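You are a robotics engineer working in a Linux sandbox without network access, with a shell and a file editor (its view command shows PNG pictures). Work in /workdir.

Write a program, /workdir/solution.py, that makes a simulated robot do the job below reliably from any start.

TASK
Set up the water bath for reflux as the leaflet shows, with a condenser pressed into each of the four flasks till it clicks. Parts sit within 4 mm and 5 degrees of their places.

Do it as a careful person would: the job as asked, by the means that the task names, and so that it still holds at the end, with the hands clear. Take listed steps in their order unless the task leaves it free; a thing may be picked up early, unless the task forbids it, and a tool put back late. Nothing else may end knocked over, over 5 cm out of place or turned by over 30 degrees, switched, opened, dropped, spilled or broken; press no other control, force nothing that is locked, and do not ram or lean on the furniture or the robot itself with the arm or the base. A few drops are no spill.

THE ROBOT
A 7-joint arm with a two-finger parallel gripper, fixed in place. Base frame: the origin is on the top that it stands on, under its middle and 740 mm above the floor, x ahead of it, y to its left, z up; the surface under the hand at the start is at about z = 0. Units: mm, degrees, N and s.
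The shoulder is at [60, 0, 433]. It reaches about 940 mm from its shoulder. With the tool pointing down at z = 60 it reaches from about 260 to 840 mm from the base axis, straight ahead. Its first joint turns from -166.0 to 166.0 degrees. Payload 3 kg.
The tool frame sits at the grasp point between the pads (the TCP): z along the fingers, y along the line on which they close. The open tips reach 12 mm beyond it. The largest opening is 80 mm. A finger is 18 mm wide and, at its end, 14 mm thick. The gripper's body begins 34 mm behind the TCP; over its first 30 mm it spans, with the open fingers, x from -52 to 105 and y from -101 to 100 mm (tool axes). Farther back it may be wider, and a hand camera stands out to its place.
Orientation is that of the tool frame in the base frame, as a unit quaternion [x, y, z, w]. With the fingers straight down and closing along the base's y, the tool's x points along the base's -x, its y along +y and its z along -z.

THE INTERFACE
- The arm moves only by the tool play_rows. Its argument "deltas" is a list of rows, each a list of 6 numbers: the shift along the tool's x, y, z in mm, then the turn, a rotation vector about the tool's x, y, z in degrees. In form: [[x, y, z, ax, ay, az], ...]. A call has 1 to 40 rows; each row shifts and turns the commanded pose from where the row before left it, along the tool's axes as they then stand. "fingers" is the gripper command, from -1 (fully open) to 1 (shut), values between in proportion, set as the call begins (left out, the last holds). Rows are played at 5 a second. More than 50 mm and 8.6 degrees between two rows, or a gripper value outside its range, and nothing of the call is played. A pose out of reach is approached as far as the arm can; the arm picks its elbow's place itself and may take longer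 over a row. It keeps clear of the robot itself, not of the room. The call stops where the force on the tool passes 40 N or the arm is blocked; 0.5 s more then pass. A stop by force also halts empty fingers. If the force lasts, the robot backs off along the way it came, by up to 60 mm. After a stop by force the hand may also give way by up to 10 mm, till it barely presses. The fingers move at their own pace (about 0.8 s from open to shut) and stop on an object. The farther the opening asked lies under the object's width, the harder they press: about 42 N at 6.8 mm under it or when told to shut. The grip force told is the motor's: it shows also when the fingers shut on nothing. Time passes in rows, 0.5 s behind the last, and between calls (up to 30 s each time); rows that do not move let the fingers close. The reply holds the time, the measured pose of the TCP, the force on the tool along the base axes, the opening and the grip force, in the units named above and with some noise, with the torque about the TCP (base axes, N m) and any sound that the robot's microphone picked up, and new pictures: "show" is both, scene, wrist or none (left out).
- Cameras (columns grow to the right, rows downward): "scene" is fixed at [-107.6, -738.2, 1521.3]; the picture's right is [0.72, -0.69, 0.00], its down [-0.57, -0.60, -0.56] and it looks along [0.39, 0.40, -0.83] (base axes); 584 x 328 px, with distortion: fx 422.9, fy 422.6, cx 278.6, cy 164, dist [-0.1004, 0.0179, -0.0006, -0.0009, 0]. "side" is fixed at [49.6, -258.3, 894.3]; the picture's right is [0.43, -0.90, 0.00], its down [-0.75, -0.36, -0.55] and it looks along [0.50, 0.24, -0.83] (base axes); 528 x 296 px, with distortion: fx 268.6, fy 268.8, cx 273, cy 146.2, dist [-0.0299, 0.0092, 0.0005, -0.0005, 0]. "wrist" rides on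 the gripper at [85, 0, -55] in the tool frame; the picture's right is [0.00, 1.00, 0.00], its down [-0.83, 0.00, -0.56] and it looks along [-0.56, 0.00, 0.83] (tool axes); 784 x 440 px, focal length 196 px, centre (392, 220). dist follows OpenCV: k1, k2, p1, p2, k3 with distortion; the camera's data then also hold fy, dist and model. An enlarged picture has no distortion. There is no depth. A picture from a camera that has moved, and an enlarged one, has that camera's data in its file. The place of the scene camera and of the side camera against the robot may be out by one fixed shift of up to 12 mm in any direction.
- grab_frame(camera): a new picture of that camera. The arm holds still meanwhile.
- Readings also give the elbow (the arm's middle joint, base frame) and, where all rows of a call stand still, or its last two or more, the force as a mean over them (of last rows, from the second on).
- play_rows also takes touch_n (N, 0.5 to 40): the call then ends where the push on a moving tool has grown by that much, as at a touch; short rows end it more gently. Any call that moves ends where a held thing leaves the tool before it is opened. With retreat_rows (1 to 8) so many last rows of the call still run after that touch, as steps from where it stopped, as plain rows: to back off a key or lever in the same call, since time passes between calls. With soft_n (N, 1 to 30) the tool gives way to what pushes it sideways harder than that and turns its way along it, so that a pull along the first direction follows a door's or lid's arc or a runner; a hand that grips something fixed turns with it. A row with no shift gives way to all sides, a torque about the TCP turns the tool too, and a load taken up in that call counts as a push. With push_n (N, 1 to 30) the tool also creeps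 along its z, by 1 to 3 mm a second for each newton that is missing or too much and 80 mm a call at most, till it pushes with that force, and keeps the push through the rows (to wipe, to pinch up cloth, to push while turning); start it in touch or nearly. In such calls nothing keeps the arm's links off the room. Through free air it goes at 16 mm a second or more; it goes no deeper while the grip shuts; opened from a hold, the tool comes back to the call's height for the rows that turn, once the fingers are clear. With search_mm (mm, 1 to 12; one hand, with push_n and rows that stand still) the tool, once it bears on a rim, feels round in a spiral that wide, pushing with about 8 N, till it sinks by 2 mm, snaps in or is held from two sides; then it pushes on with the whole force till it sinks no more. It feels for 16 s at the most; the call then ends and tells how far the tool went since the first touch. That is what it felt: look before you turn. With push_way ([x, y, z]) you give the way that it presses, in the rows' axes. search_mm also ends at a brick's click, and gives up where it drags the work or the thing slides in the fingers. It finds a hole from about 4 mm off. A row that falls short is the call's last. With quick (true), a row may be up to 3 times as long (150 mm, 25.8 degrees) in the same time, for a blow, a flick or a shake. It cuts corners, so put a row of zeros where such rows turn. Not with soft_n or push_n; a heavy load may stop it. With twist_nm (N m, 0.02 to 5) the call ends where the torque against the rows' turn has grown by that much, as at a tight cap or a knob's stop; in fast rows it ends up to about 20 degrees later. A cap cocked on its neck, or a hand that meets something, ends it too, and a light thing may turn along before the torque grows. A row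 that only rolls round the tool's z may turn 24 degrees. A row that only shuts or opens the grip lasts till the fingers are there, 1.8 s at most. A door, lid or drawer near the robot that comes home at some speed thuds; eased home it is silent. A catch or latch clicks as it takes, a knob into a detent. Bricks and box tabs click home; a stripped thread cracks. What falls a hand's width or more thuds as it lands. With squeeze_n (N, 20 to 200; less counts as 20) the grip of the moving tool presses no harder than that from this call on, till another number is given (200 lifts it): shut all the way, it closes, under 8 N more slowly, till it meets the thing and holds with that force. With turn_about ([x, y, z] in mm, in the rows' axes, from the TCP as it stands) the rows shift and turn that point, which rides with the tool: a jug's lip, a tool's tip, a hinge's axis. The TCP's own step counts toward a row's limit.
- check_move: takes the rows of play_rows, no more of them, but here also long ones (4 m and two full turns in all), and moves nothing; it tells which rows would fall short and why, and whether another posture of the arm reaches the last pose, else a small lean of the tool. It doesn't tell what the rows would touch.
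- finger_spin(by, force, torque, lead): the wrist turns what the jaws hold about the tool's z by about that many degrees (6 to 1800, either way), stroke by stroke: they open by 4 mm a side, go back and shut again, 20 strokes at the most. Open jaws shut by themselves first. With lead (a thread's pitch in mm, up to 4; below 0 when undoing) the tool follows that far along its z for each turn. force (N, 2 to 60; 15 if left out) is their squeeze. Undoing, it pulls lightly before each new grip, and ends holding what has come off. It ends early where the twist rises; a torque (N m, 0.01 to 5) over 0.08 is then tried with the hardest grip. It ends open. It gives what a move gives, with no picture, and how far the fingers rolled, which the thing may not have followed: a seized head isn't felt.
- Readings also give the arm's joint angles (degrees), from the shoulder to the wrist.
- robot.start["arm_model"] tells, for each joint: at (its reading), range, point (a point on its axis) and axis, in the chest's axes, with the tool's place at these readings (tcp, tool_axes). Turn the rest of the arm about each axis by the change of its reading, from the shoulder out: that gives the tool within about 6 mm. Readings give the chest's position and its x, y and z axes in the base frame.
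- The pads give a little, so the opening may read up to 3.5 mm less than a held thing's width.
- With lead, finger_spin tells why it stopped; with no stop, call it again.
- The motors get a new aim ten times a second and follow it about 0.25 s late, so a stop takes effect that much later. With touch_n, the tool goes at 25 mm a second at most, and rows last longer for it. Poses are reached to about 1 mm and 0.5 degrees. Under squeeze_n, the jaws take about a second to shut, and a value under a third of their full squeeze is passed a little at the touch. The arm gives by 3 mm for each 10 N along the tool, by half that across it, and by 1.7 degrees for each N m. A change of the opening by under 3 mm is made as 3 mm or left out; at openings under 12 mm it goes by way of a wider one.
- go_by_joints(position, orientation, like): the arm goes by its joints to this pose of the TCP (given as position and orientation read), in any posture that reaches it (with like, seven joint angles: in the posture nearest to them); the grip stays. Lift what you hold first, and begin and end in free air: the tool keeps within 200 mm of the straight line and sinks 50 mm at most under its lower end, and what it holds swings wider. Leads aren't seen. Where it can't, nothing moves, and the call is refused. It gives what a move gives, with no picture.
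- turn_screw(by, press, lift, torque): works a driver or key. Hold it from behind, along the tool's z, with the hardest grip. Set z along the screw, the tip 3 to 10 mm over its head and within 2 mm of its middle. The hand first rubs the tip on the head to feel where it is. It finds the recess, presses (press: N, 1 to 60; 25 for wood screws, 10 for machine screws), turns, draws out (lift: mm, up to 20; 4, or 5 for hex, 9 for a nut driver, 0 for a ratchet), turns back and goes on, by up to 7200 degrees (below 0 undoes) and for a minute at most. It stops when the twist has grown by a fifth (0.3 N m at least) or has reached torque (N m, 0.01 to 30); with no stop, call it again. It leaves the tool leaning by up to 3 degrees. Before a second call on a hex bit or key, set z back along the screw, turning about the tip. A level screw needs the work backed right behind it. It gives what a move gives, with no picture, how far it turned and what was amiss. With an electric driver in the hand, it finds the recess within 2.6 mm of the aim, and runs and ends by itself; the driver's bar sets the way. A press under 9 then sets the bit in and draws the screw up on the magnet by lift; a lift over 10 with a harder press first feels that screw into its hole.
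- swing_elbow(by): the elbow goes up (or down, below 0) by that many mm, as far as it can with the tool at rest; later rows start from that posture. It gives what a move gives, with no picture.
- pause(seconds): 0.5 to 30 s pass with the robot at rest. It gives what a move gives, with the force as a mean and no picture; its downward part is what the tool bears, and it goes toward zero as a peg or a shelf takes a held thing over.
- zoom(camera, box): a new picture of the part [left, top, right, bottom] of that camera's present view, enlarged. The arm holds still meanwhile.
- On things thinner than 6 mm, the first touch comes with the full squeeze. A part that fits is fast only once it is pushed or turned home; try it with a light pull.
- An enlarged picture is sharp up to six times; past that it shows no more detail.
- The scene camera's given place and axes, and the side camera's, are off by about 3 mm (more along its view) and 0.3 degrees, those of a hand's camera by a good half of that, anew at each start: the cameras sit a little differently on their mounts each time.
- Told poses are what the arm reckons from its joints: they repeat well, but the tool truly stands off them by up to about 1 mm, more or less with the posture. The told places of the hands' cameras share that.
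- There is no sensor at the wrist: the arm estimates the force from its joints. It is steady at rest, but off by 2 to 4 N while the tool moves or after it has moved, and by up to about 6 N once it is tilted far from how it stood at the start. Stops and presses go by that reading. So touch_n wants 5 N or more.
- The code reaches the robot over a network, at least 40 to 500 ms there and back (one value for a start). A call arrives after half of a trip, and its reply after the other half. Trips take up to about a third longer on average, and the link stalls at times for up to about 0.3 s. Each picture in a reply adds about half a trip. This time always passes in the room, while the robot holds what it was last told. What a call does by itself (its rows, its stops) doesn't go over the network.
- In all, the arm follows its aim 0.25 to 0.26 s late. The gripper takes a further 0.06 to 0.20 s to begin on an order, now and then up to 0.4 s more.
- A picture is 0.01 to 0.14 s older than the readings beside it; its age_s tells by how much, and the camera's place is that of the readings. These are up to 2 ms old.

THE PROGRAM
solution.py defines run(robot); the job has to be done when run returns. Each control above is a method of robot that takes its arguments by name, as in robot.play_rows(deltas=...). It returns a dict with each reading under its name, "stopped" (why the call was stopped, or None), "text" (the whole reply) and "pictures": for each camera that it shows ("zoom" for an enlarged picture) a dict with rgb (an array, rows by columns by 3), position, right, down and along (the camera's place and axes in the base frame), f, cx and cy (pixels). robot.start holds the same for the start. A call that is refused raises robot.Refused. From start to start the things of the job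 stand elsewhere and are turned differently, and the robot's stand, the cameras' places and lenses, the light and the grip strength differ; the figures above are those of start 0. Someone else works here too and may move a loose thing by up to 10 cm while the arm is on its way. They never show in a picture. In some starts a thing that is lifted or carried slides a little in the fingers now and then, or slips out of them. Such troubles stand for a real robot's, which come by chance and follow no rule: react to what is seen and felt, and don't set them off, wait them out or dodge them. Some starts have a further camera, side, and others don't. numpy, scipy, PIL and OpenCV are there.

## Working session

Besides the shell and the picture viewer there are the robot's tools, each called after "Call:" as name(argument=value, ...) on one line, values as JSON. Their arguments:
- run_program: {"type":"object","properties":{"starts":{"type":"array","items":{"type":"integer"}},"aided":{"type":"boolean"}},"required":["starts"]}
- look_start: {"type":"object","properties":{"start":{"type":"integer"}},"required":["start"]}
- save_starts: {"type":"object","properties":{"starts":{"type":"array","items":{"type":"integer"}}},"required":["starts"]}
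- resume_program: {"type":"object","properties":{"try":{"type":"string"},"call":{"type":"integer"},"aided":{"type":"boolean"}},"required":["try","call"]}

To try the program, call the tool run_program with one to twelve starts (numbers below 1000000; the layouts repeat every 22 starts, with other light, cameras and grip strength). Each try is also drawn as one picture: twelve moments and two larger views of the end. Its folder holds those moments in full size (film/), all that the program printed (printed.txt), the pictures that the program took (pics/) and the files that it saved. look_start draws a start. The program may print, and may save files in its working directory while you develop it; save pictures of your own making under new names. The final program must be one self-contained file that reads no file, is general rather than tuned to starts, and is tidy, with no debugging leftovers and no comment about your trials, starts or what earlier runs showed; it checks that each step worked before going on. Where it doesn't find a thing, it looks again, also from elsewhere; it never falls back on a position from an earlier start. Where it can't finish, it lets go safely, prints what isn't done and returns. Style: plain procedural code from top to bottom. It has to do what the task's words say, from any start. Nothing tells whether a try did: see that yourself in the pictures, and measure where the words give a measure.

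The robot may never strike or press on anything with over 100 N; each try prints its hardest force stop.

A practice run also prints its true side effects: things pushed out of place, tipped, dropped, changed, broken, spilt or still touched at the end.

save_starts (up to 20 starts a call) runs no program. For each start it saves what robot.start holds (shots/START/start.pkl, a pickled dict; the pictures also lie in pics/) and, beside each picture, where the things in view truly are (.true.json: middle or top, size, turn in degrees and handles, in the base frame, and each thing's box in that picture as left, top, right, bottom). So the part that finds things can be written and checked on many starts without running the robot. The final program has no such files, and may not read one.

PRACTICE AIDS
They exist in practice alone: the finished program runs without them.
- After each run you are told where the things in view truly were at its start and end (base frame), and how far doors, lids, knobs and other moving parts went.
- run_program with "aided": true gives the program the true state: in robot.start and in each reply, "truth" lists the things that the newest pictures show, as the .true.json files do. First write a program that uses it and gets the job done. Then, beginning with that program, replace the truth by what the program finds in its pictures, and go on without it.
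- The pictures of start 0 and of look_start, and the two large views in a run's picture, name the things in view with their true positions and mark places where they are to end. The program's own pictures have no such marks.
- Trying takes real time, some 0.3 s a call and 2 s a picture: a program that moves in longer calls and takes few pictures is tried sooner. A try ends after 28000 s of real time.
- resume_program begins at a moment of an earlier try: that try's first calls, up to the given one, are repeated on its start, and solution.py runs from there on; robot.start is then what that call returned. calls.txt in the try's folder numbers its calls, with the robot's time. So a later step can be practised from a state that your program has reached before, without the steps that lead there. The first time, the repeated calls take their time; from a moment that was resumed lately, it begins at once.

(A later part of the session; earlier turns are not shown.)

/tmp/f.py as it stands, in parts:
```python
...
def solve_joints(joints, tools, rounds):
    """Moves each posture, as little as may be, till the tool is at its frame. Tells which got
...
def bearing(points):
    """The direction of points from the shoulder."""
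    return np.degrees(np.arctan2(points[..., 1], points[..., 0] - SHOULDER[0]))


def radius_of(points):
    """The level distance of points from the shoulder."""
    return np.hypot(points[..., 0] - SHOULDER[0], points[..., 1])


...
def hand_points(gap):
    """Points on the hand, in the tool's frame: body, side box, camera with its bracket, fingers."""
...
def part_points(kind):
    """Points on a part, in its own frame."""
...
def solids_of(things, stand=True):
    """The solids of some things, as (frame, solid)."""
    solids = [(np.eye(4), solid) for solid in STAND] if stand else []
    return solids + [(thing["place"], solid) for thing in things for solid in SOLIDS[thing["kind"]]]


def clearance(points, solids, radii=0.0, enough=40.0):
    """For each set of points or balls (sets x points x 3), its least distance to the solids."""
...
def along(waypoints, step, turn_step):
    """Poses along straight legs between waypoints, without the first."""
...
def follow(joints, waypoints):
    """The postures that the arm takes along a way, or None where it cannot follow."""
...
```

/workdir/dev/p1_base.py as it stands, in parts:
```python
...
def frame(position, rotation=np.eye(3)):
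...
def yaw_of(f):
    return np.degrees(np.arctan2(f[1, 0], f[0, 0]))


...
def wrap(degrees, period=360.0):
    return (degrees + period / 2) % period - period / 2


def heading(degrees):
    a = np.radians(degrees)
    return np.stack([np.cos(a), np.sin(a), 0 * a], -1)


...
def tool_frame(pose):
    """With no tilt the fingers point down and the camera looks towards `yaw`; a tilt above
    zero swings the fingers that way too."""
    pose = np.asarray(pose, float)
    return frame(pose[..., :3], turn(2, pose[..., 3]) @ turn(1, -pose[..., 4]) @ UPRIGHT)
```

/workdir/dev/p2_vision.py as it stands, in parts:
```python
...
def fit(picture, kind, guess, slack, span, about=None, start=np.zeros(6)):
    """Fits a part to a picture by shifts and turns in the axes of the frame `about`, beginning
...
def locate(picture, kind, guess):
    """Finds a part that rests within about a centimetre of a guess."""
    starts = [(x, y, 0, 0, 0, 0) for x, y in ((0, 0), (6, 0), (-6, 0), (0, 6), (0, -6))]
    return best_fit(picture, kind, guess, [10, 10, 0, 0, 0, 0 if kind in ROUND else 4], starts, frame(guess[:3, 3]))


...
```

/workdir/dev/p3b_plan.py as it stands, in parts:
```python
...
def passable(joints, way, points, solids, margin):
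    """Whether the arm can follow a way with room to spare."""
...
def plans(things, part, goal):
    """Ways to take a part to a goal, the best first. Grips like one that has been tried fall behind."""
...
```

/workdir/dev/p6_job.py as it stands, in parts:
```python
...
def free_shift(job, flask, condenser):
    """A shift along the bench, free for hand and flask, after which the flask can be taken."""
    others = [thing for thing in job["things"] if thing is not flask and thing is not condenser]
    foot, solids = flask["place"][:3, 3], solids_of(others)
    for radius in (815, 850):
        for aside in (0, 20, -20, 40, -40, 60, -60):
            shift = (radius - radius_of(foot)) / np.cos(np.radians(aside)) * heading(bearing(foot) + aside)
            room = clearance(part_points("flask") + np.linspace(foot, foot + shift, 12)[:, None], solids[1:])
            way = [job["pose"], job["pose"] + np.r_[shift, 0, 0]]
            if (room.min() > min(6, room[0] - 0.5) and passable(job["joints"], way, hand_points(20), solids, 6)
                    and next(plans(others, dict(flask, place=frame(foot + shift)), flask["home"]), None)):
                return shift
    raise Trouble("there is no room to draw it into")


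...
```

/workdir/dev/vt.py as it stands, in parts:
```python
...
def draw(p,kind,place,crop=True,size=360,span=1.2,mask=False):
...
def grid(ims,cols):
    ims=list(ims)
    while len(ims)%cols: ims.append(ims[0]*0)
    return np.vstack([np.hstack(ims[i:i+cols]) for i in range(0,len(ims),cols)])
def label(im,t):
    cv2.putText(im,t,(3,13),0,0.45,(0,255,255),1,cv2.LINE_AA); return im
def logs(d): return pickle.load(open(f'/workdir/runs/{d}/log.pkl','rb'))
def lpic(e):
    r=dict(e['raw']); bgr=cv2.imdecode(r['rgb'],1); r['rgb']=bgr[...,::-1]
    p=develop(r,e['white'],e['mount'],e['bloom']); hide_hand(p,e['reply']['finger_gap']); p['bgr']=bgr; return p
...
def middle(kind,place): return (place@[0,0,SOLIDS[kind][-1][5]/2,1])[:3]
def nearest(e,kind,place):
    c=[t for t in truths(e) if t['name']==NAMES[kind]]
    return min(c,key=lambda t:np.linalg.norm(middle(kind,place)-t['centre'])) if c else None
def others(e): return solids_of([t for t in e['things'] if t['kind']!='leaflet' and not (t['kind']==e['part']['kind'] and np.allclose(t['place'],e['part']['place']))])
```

```bash
cd /workdir; export OMP_NUM_THREADS=1; cat > dev/t1.py <<'E'
exec(open('/workdir/dev/vt.py').read())
L=logs('051_start36')
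e=[x for x in L if x['n']==159 and x['label']=='hover'][0]
p=lpic(e); p['solids']=others(e)
g=e['part']['place']
t=nearest(e,'condenser',g); print(t, g[:3,3])
ims=[]
for s in ((0,0),(6,0),(-6,0),(0,6),(0,-6)):
    f=fit(p,'condenser',g,[10,10,0,0,0,0],4.5,frame(g[:3,3]),np.array([*s,0,0,0,0.]))
    print(s,f[0][:3,3],f[1:])
    ims.append(label(draw(p,'condenser',f[0],size=420),str(s)))
ims.append(label(draw(p,'condenser',g,size=420),'guess'))
cv2.imwrite('/workdir/v/a.png',grid(ims,3))
E
python3 dev/t1.py
```

```text
{'name': 'air condenser', 'centre': [725.0, 34.0, 124.0], 'size': [30.0, 30.0, 176.0], 'yaw': -171.0, 'tilt': 0, 'foot_top_z': [36.0, 212.0]} [724.2   34.78  36.  ]
(0, 0) [723.2   33.99  36.  ] (np.float64(0.5522786862771921), np.float64(0.75))
(6, 0) [727.67  30.68  36.  ] (np.float64(0.3246657832975115), np.float64(0.7613636363636364))
(-6, 0) [718.13  31.58  36.  ] (np.float64(0.5434223420185144), np.float64(0.6931818181818182))
(0, 6) [723.21  34.01  36.  ] (np.float64(0.537149587777829), np.float64(0.75))
(0, -6) [720.39  30.    36.  ] (np.float64(0.7704918032786885), np.float64(0.6931818181818182))
```

View /workdir/v/a.png

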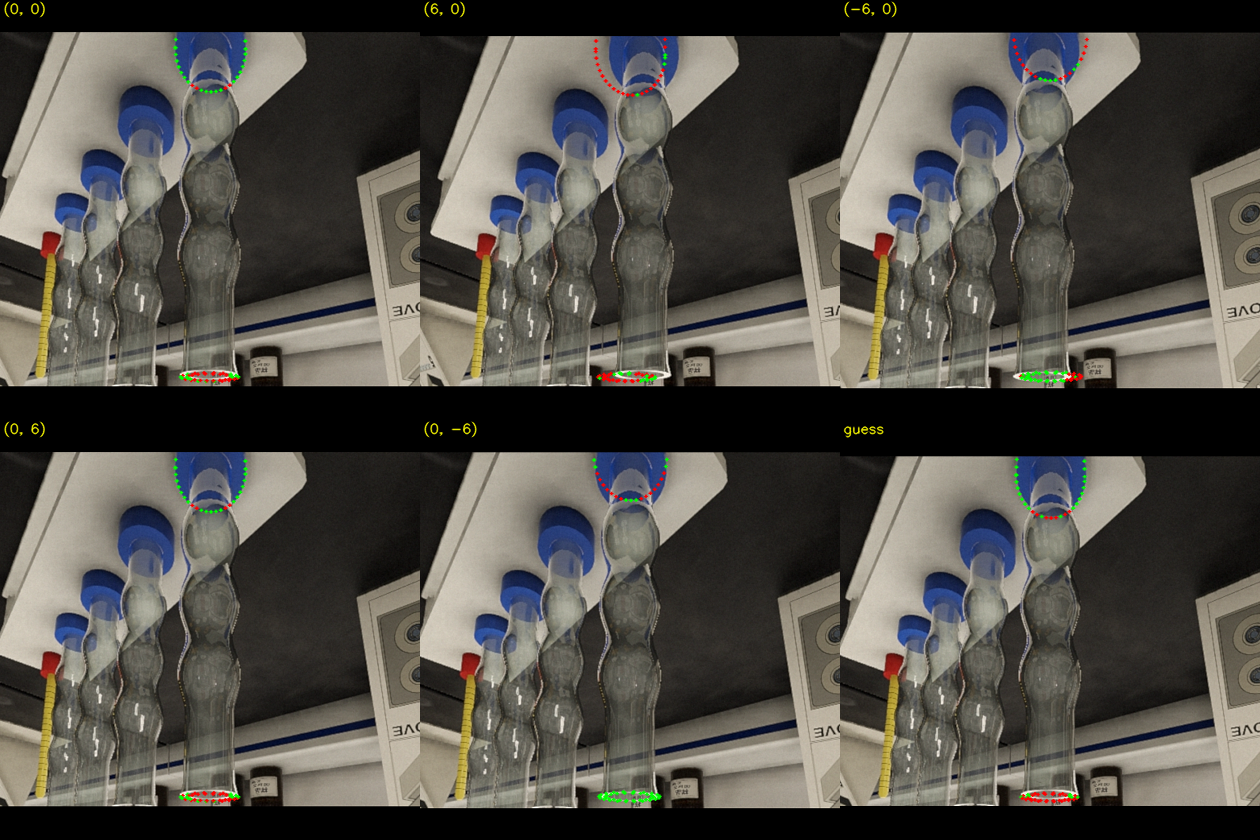

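```bash
cd /workdir; export OMP_NUM_THREADS=1; cat > dev/t2.py <<'E'
exec(open('/workdir/dev/vt.py').read())
import os
rows=[]
for d in sorted(glob.glob('/workdir/runs/*/log.pkl')):
    n=d.split('/')[-2]
    if int(n[:3])<15: continue
    try: L=logs(n)
    except Exception: continue
    for e in L:
        if e['label']=='hover' and e['part']['kind'] in ('condenser','thermometer') and e['truth'] and e.get('raw') and 'slot' in e['part']:
            k=e['part']['kind']; g=e['part']['place']
            if g[2,3]>50: continue
            t=nearest(e,k,g)
            if t is None or np.linalg.norm(middle(k,g)-t['centre'])>12: continue
            p=lpic(e); p['solids']=others(e)
            a=locate(p,k,g); b=fit(p,k,g,[3,3,0.7,0,0,0],3,frame(g[:3,3])); c=fit(p,k,g,[1,1,1,0,0,0],3,frame(g[:3,3]))
            er=lambda q:np.linalg.norm((middle(k,q)-t['centre'])[:2])
            rows.append((n,e['n'],k,e['pose'][4],er(g),er(a[0]),a[1],er(b[0]),b[1],er(c[0]),c[1]))
for k in ('condenser','thermometer'):
    A=np.array([r[3:] for r in rows if r[2]==k],float)
    print(k,len(A)); 
    for q in (0,5,50,90,97,100): print(q,np.percentile(A,q,axis=0))
for r in rows:
    if max(r[5],r[7])>2.6 or r[8]<0.5: print(r[:3],np.array(r[3:],float))
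E
python3 dev/t2.py
```

```text
condenser 176
0 [-14.     0.1    0.15   0.53   0.25   0.49   0.05   0.44]
5 [0.   0.27 0.43 0.61 0.41 0.61 0.33 0.59]
50 [0.   1.03 1.36 0.78 1.31 0.78 1.19 0.78]
90 [3.5  2.03 2.11 0.9  2.07 0.9  1.99 0.9 ]
97 [26.    2.54  2.59  0.94  2.62  0.94  2.59  0.94]
100 [46.    3.72  6.1   0.99  2.81  0.99  2.77  0.99]
thermometer 45
0 [-56.     0.12   0.12   0.61   0.2    0.61   0.21   0.61]
5 [0.   0.39 0.34 0.93 0.48 0.93 0.47 0.93]
50 [14.    1.1   1.1   0.95  1.2   0.95  1.17  0.95]
90 [30.    1.98  1.67  0.96  1.67  0.96  1.66  0.96]
97 [32.04  2.48  1.74  0.96  1.92  0.96  1.95  0.96]
100 [33.    2.67  3.21  0.96  2.5   0.96  2.17  0.96]
('016_start46', 338, 'condenser') [0.   1.82 0.8  0.58 2.79 0.57 2.59 0.58]
('016_start46', 403, 'condenser') [0.   2.27 2.56 0.79 2.68 0.79 2.72 0.79]
('016_start46', 436, 'condenser') [0.   2.2  2.61 0.84 2.61 0.84 2.6  0.85]
('016_start49', 406, 'condenser') [0.   2.21 2.66 0.88 2.62 0.88 2.56 0.89]
('019_start46', 360, 'condenser') [0.   1.87 2.78 0.55 2.81 0.55 2.65 0.55]
('019_start48', 327, 'thermometer') [14.    1.02  3.21  0.95  2.5   0.95  2.17  0.95]
('019_start62', 343, 'condenser') [0.   1.24 1.02 0.54 0.9  0.49 0.33 0.44]
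('023_start73', 376, 'condenser') [0.   2.97 2.76 0.84 2.78 0.84 2.77 0.84]
('023_start73', 410, 'condenser') [0.   2.87 2.65 0.79 2.73 0.78 2.76 0.78]
('051_start36', 159, 'condenser') [46.    1.12  6.1   0.77  1.36  0.94  1.35  0.94]
```

```bash
cd /workdir; export OMP_NUM_THREADS=1; cat > dev/t3.py <<'E'
exec(open('/workdir/dev/vt.py').read())
import time
L=logs('051_start36')
e=[x for x in L if x['n']==175][0]
things=e['things']
for t in things: print(t['kind'],t['done'],t['place'][:3,3], round(yaw_of(t['place'])))
flask=[t for t in things if t['kind']=='flask' and not t['done']][0]
cond=[t for t in things if t['kind']=='condenser' and t['place'][2,3]>50][0]
others_=[t for t in things if t is not flask and t is not cond]
foot, solids = flask["place"][:3, 3], solids_of(others_)
print(e['pose'],e['joints'],radius_of(foot))
for radius in (815, 850, 870):
    for aside in (0, 20, -20, 40, -40, 60, -60):
        shift = (radius - radius_of(foot)) / np.cos(np.radians(aside)) * heading(bearing(foot) + aside)
        room = clearance(part_points("flask") + np.linspace(foot, foot + shift, 12)[:, None], solids[1:])
        way = [e["pose"], e["pose"] + np.r_[shift, 0, 0]]
        t0=time.time()
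        pl=next(plans(others_, dict(flask, place=frame(foot + shift)), flask["home"]), None)
        print(radius,aside,(foot+shift)[:2],radius_of(foot+shift).round(),room.min().round(1),passable(e["joints"], way, hand_points(20), solids, 6), follow(e['joints'],way) is not None, pl and pl['grip'], round(time.time()-t0,1))
E
python3 dev/t3.py
```

```text
bath True [509.49 -19.15   0.  ] 0
leaflet True [509.49 -19.15   0.  ] 0
rack True [510.53 -18.12  26.  ] 0
cover False [ 213.63 -158.53    0.  ] 2
ring False [ 406.33 -163.36    0.  ] 0
holder False [827.9   51.24   0.  ] 9
flask True [466.41 -61.26  30.  ] 0
flask True [554.87 -61.59  30.  ] 0
flask True [553.6   26.16  30.  ] 0
ring False [ 795.42 -206.64    0.  ] 0
ring False [ 653.41 -211.34    0.  ] 0
condenser False [ 962.69 -185.8    89.27] -42
condenser False [773.58  42.62  36.  ] 9
condenser False [822.96  50.45  36.  ] 9
condenser False [872.34  58.29  36.  ] 9
thermometer False [926.66  66.91  10.  ] 9
ring False [ 533.5  -184.77    0.  ] 0
flask False [ 962.62 -185.33    0.  ] 0
[ 952.41 -186.86  246.      3.4    45.94] [ -9.4  75.2  -5.3  40.7  37.4  22.6 -41.3] 921.4471491404489
815 0 [ 858.34 -163.92] 815.0 5.2 False False [138.4 -14.   89.    0. ] 1.8
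815 20 [ 850.55 -201.87] 816.0 0.0 False False [-14.32   7.    89.     0.  ] 0.9
815 -20 [ 866.14 -125.97] 816.0 37.1 False False [171.12  -7.    89.     0.  ] 0.9
815 40 [ 840.38 -251.42] 820.0 0.0 False False [162.14 -14.    89.     0.  ] 1.1
815 -40 [876.31 -76.43] 820.0 40.0 False False [24.65 14.   89.    0.  ] 1.0
815 60 [ 821.26 -344.53] 836.0 40.0 False False [155.65 -14.    89.     0.  ] 0.9
815 -60 [895.43  16.68] 836.0 -26.9 False False None 14.9
850 0 [ 892.63 -170.96] 850.0 33.2 False False [-8.6 19.  89.   5. ] 1.7
850 20 [ 887.4  -196.43] 850.0 21.8 False False [163.64 -23.    89.     0.  ] 2.8
850 -20 [ 897.86 -145.49] 850.0 40.0 False False [173.15 -23.    89.     0.  ] 2.8
850 40 [ 880.57 -229.69] 852.0 18.9 False False [161.36 -23.    89.     0.  ] 2.6
850 -40 [ 904.69 -112.24] 852.0 40.0 False False [ 7.43 23.   93.    0.  ] 3.7
850 60 [ 867.74 -292.18] 859.0 40.0 False False [157.11 -27.    89.     0.  ] 3.0
850 -60 [917.52 -49.74] 859.0 40.0 False False [29.68 33.   89.    0.  ] 7.9
870 0 [ 912.22 -174.98] 870.0 40.0 False False [165.4 -30.   89.    5. ] 6.1
870 20 [ 908.45 -193.33] 870.0 40.0 False False [164.16 -30.    89.     5.  ] 6.1
870 -20 [ 915.99 -156.64] 870.0 40.0 False False [172.63 -30.    89.     5.  ] 6.2
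870 40 [ 903.54 -217.27] 871.0 37.9 False False [162.56 -30.    89.     5.  ] 5.6
870 -40 [ 920.9 -132.7] 871.0 40.0 False False [162.24 -33.    89.     5.  ] 8.1
870 60 [ 894.3  -262.27] 875.0 40.0 True True [159.55 -33.    89.     5.  ] 7.6
870 -60 [930.14 -87.7 ] 875.0 40.0 False False [21.24 41.   89.    5.  ] 9.0
```

```bash
cd /workdir; export OMP_NUM_THREADS=1; cat >> dev/t3.py <<'E'
E
python3 - <<'E'
s=open('/workdir/dev/t3.py').read()
i=s.index('for radius in')
s=s[:i]+'''for radius in (815, 850):
    for aside in (0, 20, -20, 40, -40, 60, -60):
        shift = (radius - radius_of(foot)) / np.cos(np.radians(aside)) * heading(bearing(foot) + aside)
        out=[]
        for spin in (0, wrap(bearing(foot+shift)-e['pose'][3],180)):
            way = [e["pose"], e["pose"] + np.r_[shift, spin, 0]]
            t=follow(e['joints'],way)
            out.append((round(spin),passable(e["joints"], way, hand_points(20), solids, 6), t is not None and t[-1].round()))
        print(radius,aside,out)
'''
open('/workdir/dev/t3b.py','w').write(s)
E
python3 dev/t3b.py | tail -14
```

```text
815 0 [(0, False, False), (-15, False, False)]
815 20 [(0, False, False), (-18, False, False)]
815 -20 [(0, False, False), (-12, False, False)]
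815 40 [(0, False, False), (-21, False, False)]
815 -40 [(0, False, False), (-9, False, False)]
815 60 [(0, False, False), (-28, False, False)]
815 -60 [(0, False, False), (-2, False, False)]
850 0 [(0, False, False), (-15, False, False)]
850 20 [(0, False, False), (-17, False, False)]
850 -20 [(0, False, False), (-13, False, False)]
850 40 [(0, False, False), (-19, False, False)]
850 -40 [(0, False, False), (-11, False, False)]
850 60 [(0, False, False), (-23, False, False)]
850 -60 [(0, False, False), (-7, False, False)]
```

```bash
cd /workdir; export OMP_NUM_THREADS=1; python3 - <<'E'
s=open('/workdir/dev/t3.py').read()
i=s.index('for radius in')
s=s[:i]+'''
shift = (850 - radius_of(foot)) * heading(bearing(foot))
for spin in (0,-15,-8,-20):
    j=e['joints'][None]
    print('spin',spin)
    for pose in along([e['pose'],e['pose']+np.r_[0,0,0,spin,0],e['pose']+np.r_[shift,spin,0]],15,5):
        j,th=solve_joints(j,tool_frame(pose[None]),8); print(pose,j[0].round(),th)
for x in L:
    if 155<=x['n']<=175: print(x['n'],x['label'],x['pose'],x['joints'])
'''
open('/workdir/dev/t3b.py','w').write(s)
E
python3 dev/t3b.py | tail -50
```

```text
thermometer False [926.66  66.91  10.  ] 9
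ring False [ 533.5  -184.77    0.  ] 0
flask False [ 962.62 -185.33    0.  ] 0
[ 952.41 -186.86  246.      3.4    45.94] [ -9.4  75.2  -5.3  40.7  37.4  22.6 -41.3] 921.4471491404489
spin 0
[ 952.41 -186.86  246.      3.4    45.94] [ -9.  75.  -5.  40.  37.  23. -41.] [ True]
[ 938.41 -183.99  246.      3.4    45.94] [-10.  68.  -3.  52.  41.  18. -47.] [ True]
[ 924.41 -181.11  246.      3.4    45.94] [-10.  64.  -0.  60.  43.  15. -51.] [False]
[ 910.42 -178.24  246.      3.4    45.94] [-11.  61.   2.  66.  45.  12. -55.] [False]
[ 896.42 -175.37  246.      3.4    45.94] [-13.  57.   5.  72.  47.   9. -59.] [False]
[ 882.42 -172.49  246.      3.4    45.94] [-15.  55.   8.  76.  49.   7. -62.] [False]
spin -15
[ 952.41 -186.86  246.     -0.35   45.94] [ -8.  75.  -8.  42.  37.  21. -36.] [ True]
[ 952.41 -186.86  246.     -4.1    45.94] [ -6.  75. -12.  42.  36.  19. -30.] [ True]
[ 952.41 -186.86  246.     -7.85   45.94] [ -4.  76. -16.  43.  35.  18. -23.] [ True]
[ 952.41 -186.86  246.    -11.6    45.94] [ -2.  76. -20.  43.  34.  18. -16.] [ True]
[ 938.41 -183.99  246.    -11.6    45.94] [ -1.  70. -17.  54.  37.  13. -21.] [False]
[ 924.41 -181.11  246.    -11.6    45.94] [ -0.  66. -15.  61.  39.  10. -25.] [False]
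[ 910.42 -178.24  246.    -11.6    45.94] [ -1.  62. -13.  68.  40.   6. -28.] [False]
[ 896.42 -175.37  246.    -11.6    45.94] [ -1.  59. -10.  73.  41.   4. -31.] [False]
[ 882.42 -172.49  246.    -11.6    45.94] [ -3.  56.  -7.  78.  42.   1. -34.] [False]
spin -8
[ 952.41 -186.86  246.     -0.6    45.94] [ -8.  75.  -8.  42.  37.  21. -35.] [ True]
[ 952.41 -186.86  246.     -4.6    45.94] [ -6.  75. -12.  42.  36.  19. -29.] [ True]
[ 938.41 -183.99  246.     -4.6    45.94] [ -5.  69.  -9.  53.  39.  14. -34.] [False]
[ 924.41 -181.11  246.     -4.6    45.94] [ -6.  65.  -7.  61.  41.  11. -38.] [False]
[ 910.42 -178.24  246.     -4.6    45.94] [ -6.  61.  -4.  67.  42.   8. -42.] [False]
[ 896.42 -175.37  246.     -4.6    45.94] [ -8.  58.  -2.  72.  44.   5. -45.] [False]
[ 882.42 -172.49  246.     -4.6    45.94] [ -9.  55.   1.  77.  45.   3. -49.] [False]
spin -20
[ 952.41 -186.86  246.     -0.6    45.94] [ -8.  75.  -8.  42.  37.  21. -35.] [ True]
[ 952.41 -186.86  246.     -4.6    45.94] [ -6.  75. -12.  42.  36.  19. -29.] [ True]
[ 952.41 -186.86  246.     -8.6    45.94] [ -4.  76. -16.  43.  35.  18. -22.] [ True]
[ 952.41 -186.86  246.    -12.6    45.94] [ -2.  76. -21.  43.  34.  18. -14.] [ True]
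[ 952.41 -186.86  246.    -16.6    45.94] [  0.  77. -26.  43.  33.  18.  -6.] [ True]
[ 938.41 -183.99  246.    -16.6    45.94] [  2.  71. -23.  54.  35.  13. -11.] [False]
[ 924.41 -181.11  246.    -16.6    45.94] [  3.  67. -21.  61.  37.  10. -15.] [False]
[ 910.42 -178.24  246.    -16.6    45.94] [  4.  63. -19.  68.  38.   7. -18.] [False]
[ 896.42 -175.37  246.    -16.6    45.94] [  3.  60. -17.  73.  39.   4. -21.] [False]
[ 882.42 -172.49  246.    -16.6    45.94] [  3.  57. -15.  78.  40.   1. -23.] [False]
155 stock [ 807.33 -211.03  385.      1.35    0.  ] [-15.3  50.2  -0.9  49.1   0.7  80.6 -17.5]
155 TROUBLE [ 807.33 -211.03  385.      1.35    0.  ] [-15.3  50.2  -0.9  49.1   0.7  80.6 -17.5]
155 plan [ 807.33 -211.03  385.      1.35    0.  ] [-15.3  50.2  -0.9  49.1   0.7  80.6 -17.5]
159 hover [719.99  28.99 251.08  54.    46.  ] [ -18.    29.4   17.7  112.9   70.    31.2 -118.1]
162 grip [716.36  24.52 191.37  54.    46.  ] [ -19.    36.7   18.7  110.6   74.3   28.6 -125.9]
166 hand [716.36  24.52 388.58  54.    46.  ] [ -18.    14.3   15.4  114.8   59.2   40.1 -101.2]
169 hand [ 955.47 -185.76  314.08    3.4    46.  ] [ -8.4  67.8  -7.6  44.7  37.3  26.2 -39.6]
170 sight [ 955.47 -185.76  314.08    3.4    46.  ] [ -8.4  67.8  -7.6  44.7  37.3  26.2 -39.6]
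171 entry [ 952.43 -186.84  276.74    3.4    45.74] [ -9.   70.9  -6.2  43.8  37.5  24.5 -41. ]
175 down [ 952.41 -186.86  246.      3.4    45.94] [ -9.4  75.2  -5.3  40.7  37.4  22.6 -41.3]
```

```bash
cd /workdir; ls runs | tr '\n' ' ' | cut -c1-3000; echo; head -5 runs/048_start145/calls.txt | cut -c1-300; grep -c "left the tool" runs/*/calls.txt | grep -v ":0"; ls runs/048_start145 runs/048_start145/pics | head -30
```

```text
003_start0 004_start0 005_start10 006_start27 007_start10 008_start10 009_start1 009_start11 009_start13 009_start17 009_start4 009_start5 010_start5 011_start5 012_start5 013_start5 014_start22 014_start23 014_start32 014_start33 014_start35 014_start40 015_start22 015_start33 015_start35 015_start40 016_start33 016_start45 016_start46 016_start47 016_start48 016_start49 016_start50 016_start51 016_start52 016_start53 016_start54 016_start58 017_start48 018_start51 019_start44 019_start46 019_start47 019_start48 019_start56 019_start59 019_start60 019_start61 019_start62 019_start63 019_start64 019_start65 020_start60 021_start60 022_start56 023_start67 023_start68 023_start69 023_start70 023_start71 023_start72 023_start73 023_start74 023_start75 023_start76 023_start77 023_start79 024_start63 025_start23 025_start63 025_start69 025_start72 026_start23 027_start63 028_start100 028_start101 028_start102 028_start103 028_start104 028_start105 028_start106 028_start107 028_start108 028_start109 028_start110 028_start111 029_start103 030_start103 031_start103 032_start103 033_start112 033_start113 033_start114 033_start115 033_start116 033_start117 033_start118 033_start119 033_start120 033_start121 033_start122 033_start123 034_start117 035_start11 035_start2 035_start3 035_start7 036_start117 037_start117 038_start105 039_start124 039_start125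 039_start126 039_start127 039_start128 039_start129 039_start130 039_start131 039_start132 039_start133 039_start134 039_start135 040_start133 041_start105 042_start117 043_start117 044_start117 045_start117 046_start133 047_start63 048_start136 048_start137 048_start138 048_start139 048_start140 048_start141 048_start142 048_start143 048_start144 048_start145 048_start146 048_start148 049_start144 050_start145 051_start24 051_start25 051_start26 051_start28 051_start29 051_start30 051_start31 051_start34 051_start36 051_start37 051_start38 051_start39 

1 1.2 s play_rows
2 4.8 s go_by_joints
3 6.0 s pause
4 6.2 s grab_frame
5 11.9 s go_by_joints
runs/048_start145:
calls.txt
film
film.png
pics
printed.txt
solution.py

runs/048_start145/pics:
000_scene.json
000_scene.png
000_side.json
000_side.png
000_wrist.json
000_wrist.png
005_wrist.json
005_wrist.png
009_zoom.json
009_zoom.png
011_zoom.json
011_zoom.png
017_zoom.json
017_zoom.png
021_zoom.json
021_zoom.png
023_zoom.json
023_zoom.png
028_zoom.json
028_zoom.png
032_zoom.json
```

```bash
cd /workdir; grep -H "stop:" runs/*/log.txt | grep -v "^runs/051" | cut -c1-170 | head -60; echo; grep -H "TROUBLE" runs/0{15,16,19,23,25}*/log.txt | cut -c1-210 | head -70
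```

```text
runs/015_start35/log.txt:   stop: 40 play_rows stopped in row 3: the held thing left the tool; the commanded pose is now the measured one
runs/016_start46/log.txt:   stop: 61 play_rows stopped in row 11: the held thing left the tool; the commanded pose is now the measured one
runs/016_start48/log.txt:   stop: 43 play_rows stopped in row 10: the held thing left the tool; the commanded pose is now the measured one
runs/016_start48/log.txt:   stop: 59 play_rows stopped in row 14: the held thing left the tool; the commanded pose is now the measured one
runs/016_start48/log.txt:   stop: 75 play_rows stopped in row 14: the held thing left the tool; the commanded pose is now the measured one
runs/016_start51/log.txt:   stop: 189 play_rows stopped in row 1: the force on the tool passed its limit at 40 N (the readings are from after the stop); the commanded pos
runs/019_start48/log.txt:   stop: 177 play_rows stopped in row 3: the held thing left the tool; the commanded pose is now the measured one
runs/019_start60/log.txt:   stop: 155 play_rows stopped in row 7: the held thing left the tool; the commanded pose is now the measured one
runs/023_start68/log.txt:   stop: 322 play_rows stopped in row 8: the held thing left the tool; the commanded pose is now the measured one
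runs/023_start69/log.txt:   stop: 363 play_rows stopped in row 3: the force on the tool passed its limit at 44 N (the readings are from after the stop); the commanded pos
runs/023_start72/log.txt:   stop: 232 play_rows stopped in row 4: the held thing left the tool; the commanded pose is now the measured one
runs/023_start72/log.txt:   stop: 249 play_rows stopped in row 4: the held thing left the tool; the commanded pose is now the measured one
runs/023_start72/log.txt:   stop: 321 play_rows stopped in row 4: the held thing left the tool; the commanded pose is now the measured one
runs/023_start75/log.txt:   stop: 178 play_rows stopped in row 3: the held thing left the tool; the commanded pose is now the measured one
runs/025_start69/log.txt:   stop: 41 play_rows stopped in row 2: the held thing left the tool; the commanded pose is now the measured one
runs/035_start11/log.txt:   stop: 81 play_rows stopped in row 5: the held thing left the tool; the commanded pose is now the measured one

runs/015_start22/log.txt: 59  105s TROUBLE text=it is not where it was
runs/015_start22/log.txt:236  372s TROUBLE ring true[451, -82, 12] tilt0 err[1.4, -0.1, -0.5] gap 62.2 F[0.0, -0.0, -0.0] lag[0.0, 0.0, 0.0] text=TOUCH
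runs/015_start22/log.txt:238  375s TROUBLE text=TOUCH
runs/015_start22/log.txt:314  485s TROUBLE text=it does not sit in its place
runs/015_start22/log.txt:335  514s TROUBLE text=it does not sit in its place
runs/015_start22/log.txt:356  538s TROUBLE text=it does not sit in its place
runs/015_start22/log.txt:377  563s TROUBLE text=it does not sit in its place
runs/015_start22/log.txt:398  588s TROUBLE text=it does not sit in its place
runs/015_start22/log.txt:419  612s TROUBLE text=it does not sit in its place
runs/015_start33/log.txt:276  506s TROUBLE text=it is out of reach
runs/015_start33/log.txt:279  523s TROUBLE text=it is out of reach
runs/015_start33/log.txt:282  540s TROUBLE text=it is out of reach
runs/015_start33/log.txt:285  558s TROUBLE text=it is out of reach
runs/015_start33/log.txt:288  576s TROUBLE text=it is out of reach
runs/015_start33/log.txt:291  593s TROUBLE text=it is out of reach
runs/015_start35/log.txt: 41   78s TROUBLE rack true[51, -820, 36] tilt0 err[-0.4, -2.4, -0.0] yawerr -0.1 gap 0.0 F[-1.0, 0.0, 1.0] lag[0.0, 0.0, 0.0] text=stopped in row 3: the held thing left the tool; the c
runs/015_start35/log.txt: 43   82s TROUBLE text=stopped in row 3: the held thing left the tool; the commanded pose is now the measured one
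runs/015_start35/log.txt:167  321s TROUBLE text=it is not where it was
runs/015_start40/log.txt:108  174s TROUBLE text=it is not where it was
runs/015_start40/log.txt:305  464s TROUBLE text=it does not sit in its place
runs/015_start40/log.txt:310  472s TROUBLE text=it is not where it was
runs/015_start40/log.txt:315  476s TROUBLE text=it is not where it was
runs/015_start40/log.txt:320  481s TROUBLE text=it is not where it was
runs/015_start40/log.txt:325  485s TROUBLE text=it is not where it was
runs/015_start40/log.txt:330  489s TROUBLE text=it is not where it was
runs/016_start33/log.txt:108  200s TROUBLE text=it is not where it was
runs/016_start46/log.txt: 62  112s TROUBLE rack true[301, 249, 40] tilt1 err[8.5, -57.0, -4.0] yawerr 3.9 gap 0.0 F[-0.0, 1.0, 1.0] lag[0.0, 0.0, 0.0] text=stopped in row 11: the held thing left the tool; the c
runs/016_start46/log.txt: 64  114s TROUBLE text=stopped in row 11: the held thing left the tool; the commanded pose is now the measured one
runs/016_start47/log.txt: 41   75s TROUBLE rack true[336, 179, 165] tilt0 err[-79.8, 2.5, -129.0] yawerr -1.3 gap 16.0 F[-0.0, 1.0, -2.0] lag[0.0, 0.0, 0.0] text=the arm fell short
runs/016_start47/log.txt: 49   90s TROUBLE text=the arm fell short
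runs/016_start47/log.txt: 50   92s TROUBLE text=the arm fell short
runs/016_start47/log.txt: 51   93s TROUBLE text=the arm fell short
runs/016_start47/log.txt: 52   94s TROUBLE text=the arm fell short
runs/016_start47/log.txt: 53   94s TROUBLE text=the arm fell short
runs/016_start47/log.txt: 54   95s TROUBLE text=the arm fell short
runs/016_start48/log.txt: 44   76s TROUBLE rack true[294, 39, 41] tilt1 err[14.9, -74.6, -5.0] yawerr 22.3 gap 0.0 F[-2.0, 0.0, -0.0] lag[0.0, 0.0, 0.0] text=stopped in row 10: the held thing left the tool; the
runs/016_start48/log.txt: 46   79s TROUBLE text=stopped in row 10: the held thing left the tool; the commanded pose is now the measured one
runs/016_start48/log.txt: 60  111s TROUBLE rack true[299, 53, 40] tilt2 err[-6.1, -17.2, -4.0] yawerr -10.9 gap 0.0 F[0.0, 0.0, 2.0] lag[0.0, 0.0, 0.0] text=stopped in row 14: the held thing left the tool; the 
runs/016_start48/log.txt: 62  114s TROUBLE text=stopped in row 14: the held thing left the tool; the commanded pose is now the measured one
runs/016_start48/log.txt: 76  143s TROUBLE rack true[485, -41, 108] tilt112 err[-188.1, 91.0, -72.0] yawerr 18.2 gap 0.0 F[-0.0, 1.0, 0.0] lag[0.0, 0.0, 0.0] text=stopped in row 14: the held thing left the tool
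runs/016_start48/log.txt: 78  146s TROUBLE text=stopped in row 14: the held thing left the tool; the commanded pose is now the measured one
runs/016_start48/log.txt: 82  153s TROUBLE text=none was found
runs/016_start48/log.txt:109  207s TROUBLE text=none was found
runs/016_start48/log.txt:136  258s TROUBLE text=none was found
runs/016_start49/log.txt:203  380s TROUBLE text=it is not where it was
runs/016_start50/log.txt:120  214s TROUBLE text=it does not sit in its place
runs/016_start50/log.txt:163  284s TROUBLE text=it does not sit in its place
runs/016_start52/log.txt: 91  203s TROUBLE text=it is not where it was
runs/016_start54/log.txt: 62  137s TROUBLE text=it is not where it was
runs/016_start58/log.txt: 91  175s TROUBLE text=it is not where it was
runs/019_start48/log.txt:178  301s TROUBLE cover true[216, -254, 18] tilt0 err[0.4, 0.8, 0.0] yawerr 0.5 gap 0.0 F[-1.0, 1.0, 2.0] lag[0.0, 0.0, 0.0] text=stopped in row 3: the held thing left the tool; the com
runs/019_start48/log.txt:180  304s TROUBLE text=stopped in row 3: the held thing left the tool; the commanded pose is now the measured one
runs/019_start56/log.txt:183  334s TROUBLE flask true[466, 40, 169] tilt0 err[-0.1, -4.4, -70.1] gap 27.5 F[-1.0, -1.0, -2.0] lag[0.0, 1.6, -0.2] text=it does not go into its place
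runs/019_start56/log.txt:190  351s TROUBLE text=it does not go into its place
runs/019_start60/log.txt:156  288s TROUBLE flask true[921, -122, 24] tilt100 err[-0.9, 127.4, 31.0] gap 0.0 F[-0.0, 0.0, -0.0] lag[0.0, 0.0, 0.0] text=stopped in row 7: the held thing left the tool; the command
runs/019_start60/log.txt:158  292s TROUBLE text=stopped in row 7: the held thing left the tool; the commanded pose is now the measured one
runs/019_start60/log.txt:162  297s TROUBLE text=none was found
runs/019_start60/log.txt:189  354s TROUBLE text=none was found
runs/019_start60/log.txt:216  412s TROUBLE text=none was found
runs/019_start60/log.txt:243  464s TROUBLE text=none was found
runs/019_start60/log.txt:270  516s TROUBLE text=none was found
runs/019_start63/log.txt:143  253s TROUBLE text=it is not where it was
runs/019_start63/log.txt:147  259s TROUBLE text=it is out of reach
runs/019_start63/log.txt:150  265s TROUBLE text=it is out of reach
runs/019_start63/log.txt:153  271s TROUBLE text=it is out of reach
runs/019_start63/log.txt:156  276s TROUBLE text=it is out of reach
runs/019_start63/log.txt:159  281s TROUBLE text=it is out of reach
runs/023_start68/log.txt:323  547s TROUBLE thermometer true[886, 229, 101] tilt1 err[-0.3, -0.6, -0.5] gap 0.0 F[-0.0, 1.0, 1.0] lag[0.0, 0.0, 0.0] text=stopped in row 8: the held thing left the tool; the comma
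runs/023_start68/log.txt:325  550s TROUBLE text=stopped in row 8: the held thing left the tool; the commanded pose is now the measured one
runs/023_start69/log.txt:115  236s TROUBLE text=it is not where it was
```

```bash
cd /workdir; export OMP_NUM_THREADS=1; cat > dev/t4.py <<'E'
import glob,re
for f in sorted(glob.glob('/workdir/runs/*/log.txt')):
    n=f.split('/')[-2]
    if int(n[:3])<15: continue
    t0=None;k=0
    for l in open(f):
        m=re.match(r'\s*(\d+)\s+(\d+)s (\w+) (\w+)',l)
        if not m: continue
        if m[3]=='grip': t0=int(m[2]);k=0
        if m[3]=='hand':
            k+=1
            mv=re.search(r'moved\[(.*?)\]',l); ln=re.search(r'lean ([\d.]+)',l)
            v=[float(x) for x in mv[1].split(',')]
            if t0 and (abs(v[2])>3 or float(ln[1])>5): print(n,m[1],m[4],'look',k,'t',int(m[2])-t0,v,ln[1])
        if m[3]=='TROUBLE' and 'left the tool' in l or (m[3]=='TROUBLE' and 'the held' in l):
            if m[4]!='text' and t0: print(n,m[1],m[4],'LOST after looks',k,'t',int(m[2])-t0)
E
python3 dev/t4.py
```

```text
015_start22 346 thermometer look 1 t 4 [-1.4, -0.4, -4.7] 2.4
015_start22 367 thermometer look 1 t 3 [-1.2, -0.4, -3.8] 0.9
015_start22 388 thermometer look 1 t 3 [-1.3, -0.4, -3.9] 0.7
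015_start22 409 thermometer look 1 t 4 [-2.0, 0.3, -5.5] 0.7
015_start33 183 ring look 1 t 5 [0.8, -0.4, -0.0] 7.5
015_start35 41 rack LOST after looks 0 t 2
015_start35 335 thermometer look 2 t 15 [-1.0, 3.0, -6.6] 3.5
015_start35 343 thermometer look 3 t 31 [-1.4, 18.1, 1.4] 12.9
015_start35 351 thermometer look 4 t 47 [2.5, -27.2, -0.5] 20.1
016_start33 351 condenser look 1 t 6 [-0.4, -0.4, -4.2] 0.3
016_start46 62 rack LOST after looks 0 t 4
016_start48 44 rack LOST after looks 0 t 3
016_start48 60 rack LOST after looks 0 t 4
016_start48 76 rack LOST after looks 0 t 5
016_start51 369 condenser look 1 t 7 [0.5, -0.6, -5.6] 0.4
019_start47 378 condenser look 1 t 6 [0.4, -0.8, -4.0] 0.2
019_start48 178 cover LOST after looks 0 t 4
019_start56 185 flask look 6 t 66 [-0.2, 0.1, -7.5] 0.2
019_start60 156 flask LOST after looks 0 t 5
019_start61 221 ring look 2 t 22 [-0.3, -0.3, -5.4] 0.1
019_start65 455 condenser look 1 t 13 [-0.6, 0.1, -3.3] 0.2
023_start68 186 cover look 1 t 6 [-0.1, -0.8, -5.1] 0.4
023_start68 323 thermometer LOST after looks 0 t 3
023_start69 214 ring look 1 t 8 [0.9, -0.1, -3.9] 0.1
023_start69 441 condenser look 1 t 15 [22.4, 0.9, 4.3] 20.0
023_start69 449 condenser look 2 t 26 [12.6, 0.1, 0.7] 11.5
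023_start69 457 condenser look 3 t 44 [22.7, 1.0, 3.6] 20.1
023_start69 480 condenser look 4 t 84 [14.4, 1.6, 1.3] 12.1
023_start69 483 condenser look 5 t 95 [10.7, -0.8, 9.2] 46.9
023_start69 507 condenser look 1 t 14 [6.3, -3.2, -1.4] 5.8
023_start71 399 condenser look 1 t 8 [-0.6, 0.5, -5.6] 0.3
023_start71 469 condenser look 1 t 14 [0.6, 0.2, -3.4] 0.1
023_start72 233 ring LOST after looks 0 t 3
023_start72 250 ring LOST after looks 0 t 3
023_start72 322 ring LOST after looks 0 t 4
023_start72 396 thermometer look 1 t 10 [-3.5, 1.0, -19.2] 0.2
023_start74 350 condenser look 1 t 6 [1.8, -0.1, 3.7] 0.4
023_start75 179 cover LOST after looks 0 t 5
023_start75 474 condenser look 1 t 16 [-0.1, 0.1, -5.1] 0.4
023_start76 387 condenser look 1 t 7 [-0.9, -0.8, 3.2] 0.3
023_start79 146 flask look 1 t 9 [0.4, 0.1, 0.1] 8.4
024_start63 175 condenser look 2 t 33 [9.0, 1.2, 4.4] 0.3
025_start69 42 rack LOST after looks 0 t 4
025_start72 386 condenser look 1 t 6 [-0.8, -0.9, -4.5] 0.0
026_start23 239 condenser look 4 t 46 [8.5, 9.2, 1.3] 9.0
026_start23 241 condenser look 5 t 56 [-1.7, 1.1, 1.8] 9.0
027_start63 176 condenser look 3 t 31 [6.5, 0.7, 0.8] 5.2
027_start63 178 condenser look 4 t 40 [-0.3, 0.0, -0.1] 5.5
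029_start103 74 neck look 1 t 4 [-4.8, 1.4, -7.6] 88.0
029_start103 78 neck look 2 t 14 [3.0, -4.7, 11.5] 74.9
029_start103 101 neck look 1 t 4 [0.1, 0.0, -2.0] 84.3
036_start117 381 condenser look 1 t 5 [1.6, 1.1, 4.8] 0.0
036_start117 387 condenser look 4 t 40 [-2.2, -0.7, -5.4] 0.3
037_start117 83 condenser look 3 t 47 [-8.3, -1.5, 0.6] 7.3
037_start117 85 condenser look 4 t 52 [0.3, 0.2, -0.1] 7.8
038_start105 79 condenser look 3 t 32 [-0.1, 0.1, -4.4] 0.0
042_start117 83 condenser look 3 t 36 [-6.9, -1.3, 0.4] 5.6
042_start117 135 condenser look 3 t 45 [-22.0, -2.7, 1.2] 21.0
045_start117 251 condenser look 3 t 36 [24.2, 2.6, 0.8] 23.2
045_start117 298 condenser look 3 t 39 [-12.1, -2.0, -4.1] 10.7
051_start31 152 flask look 1 t 5 [7.4, -0.5, 2.3] 13.4
051_start31 154 flask look 2 t 5 [0.0, -0.0, 0.1] 13.4
051_start34 46 rack LOST after looks 1 t 14
051_start34 200 cover look 1 t 8 [-0.1, 0.0, -5.0] 0.0
```

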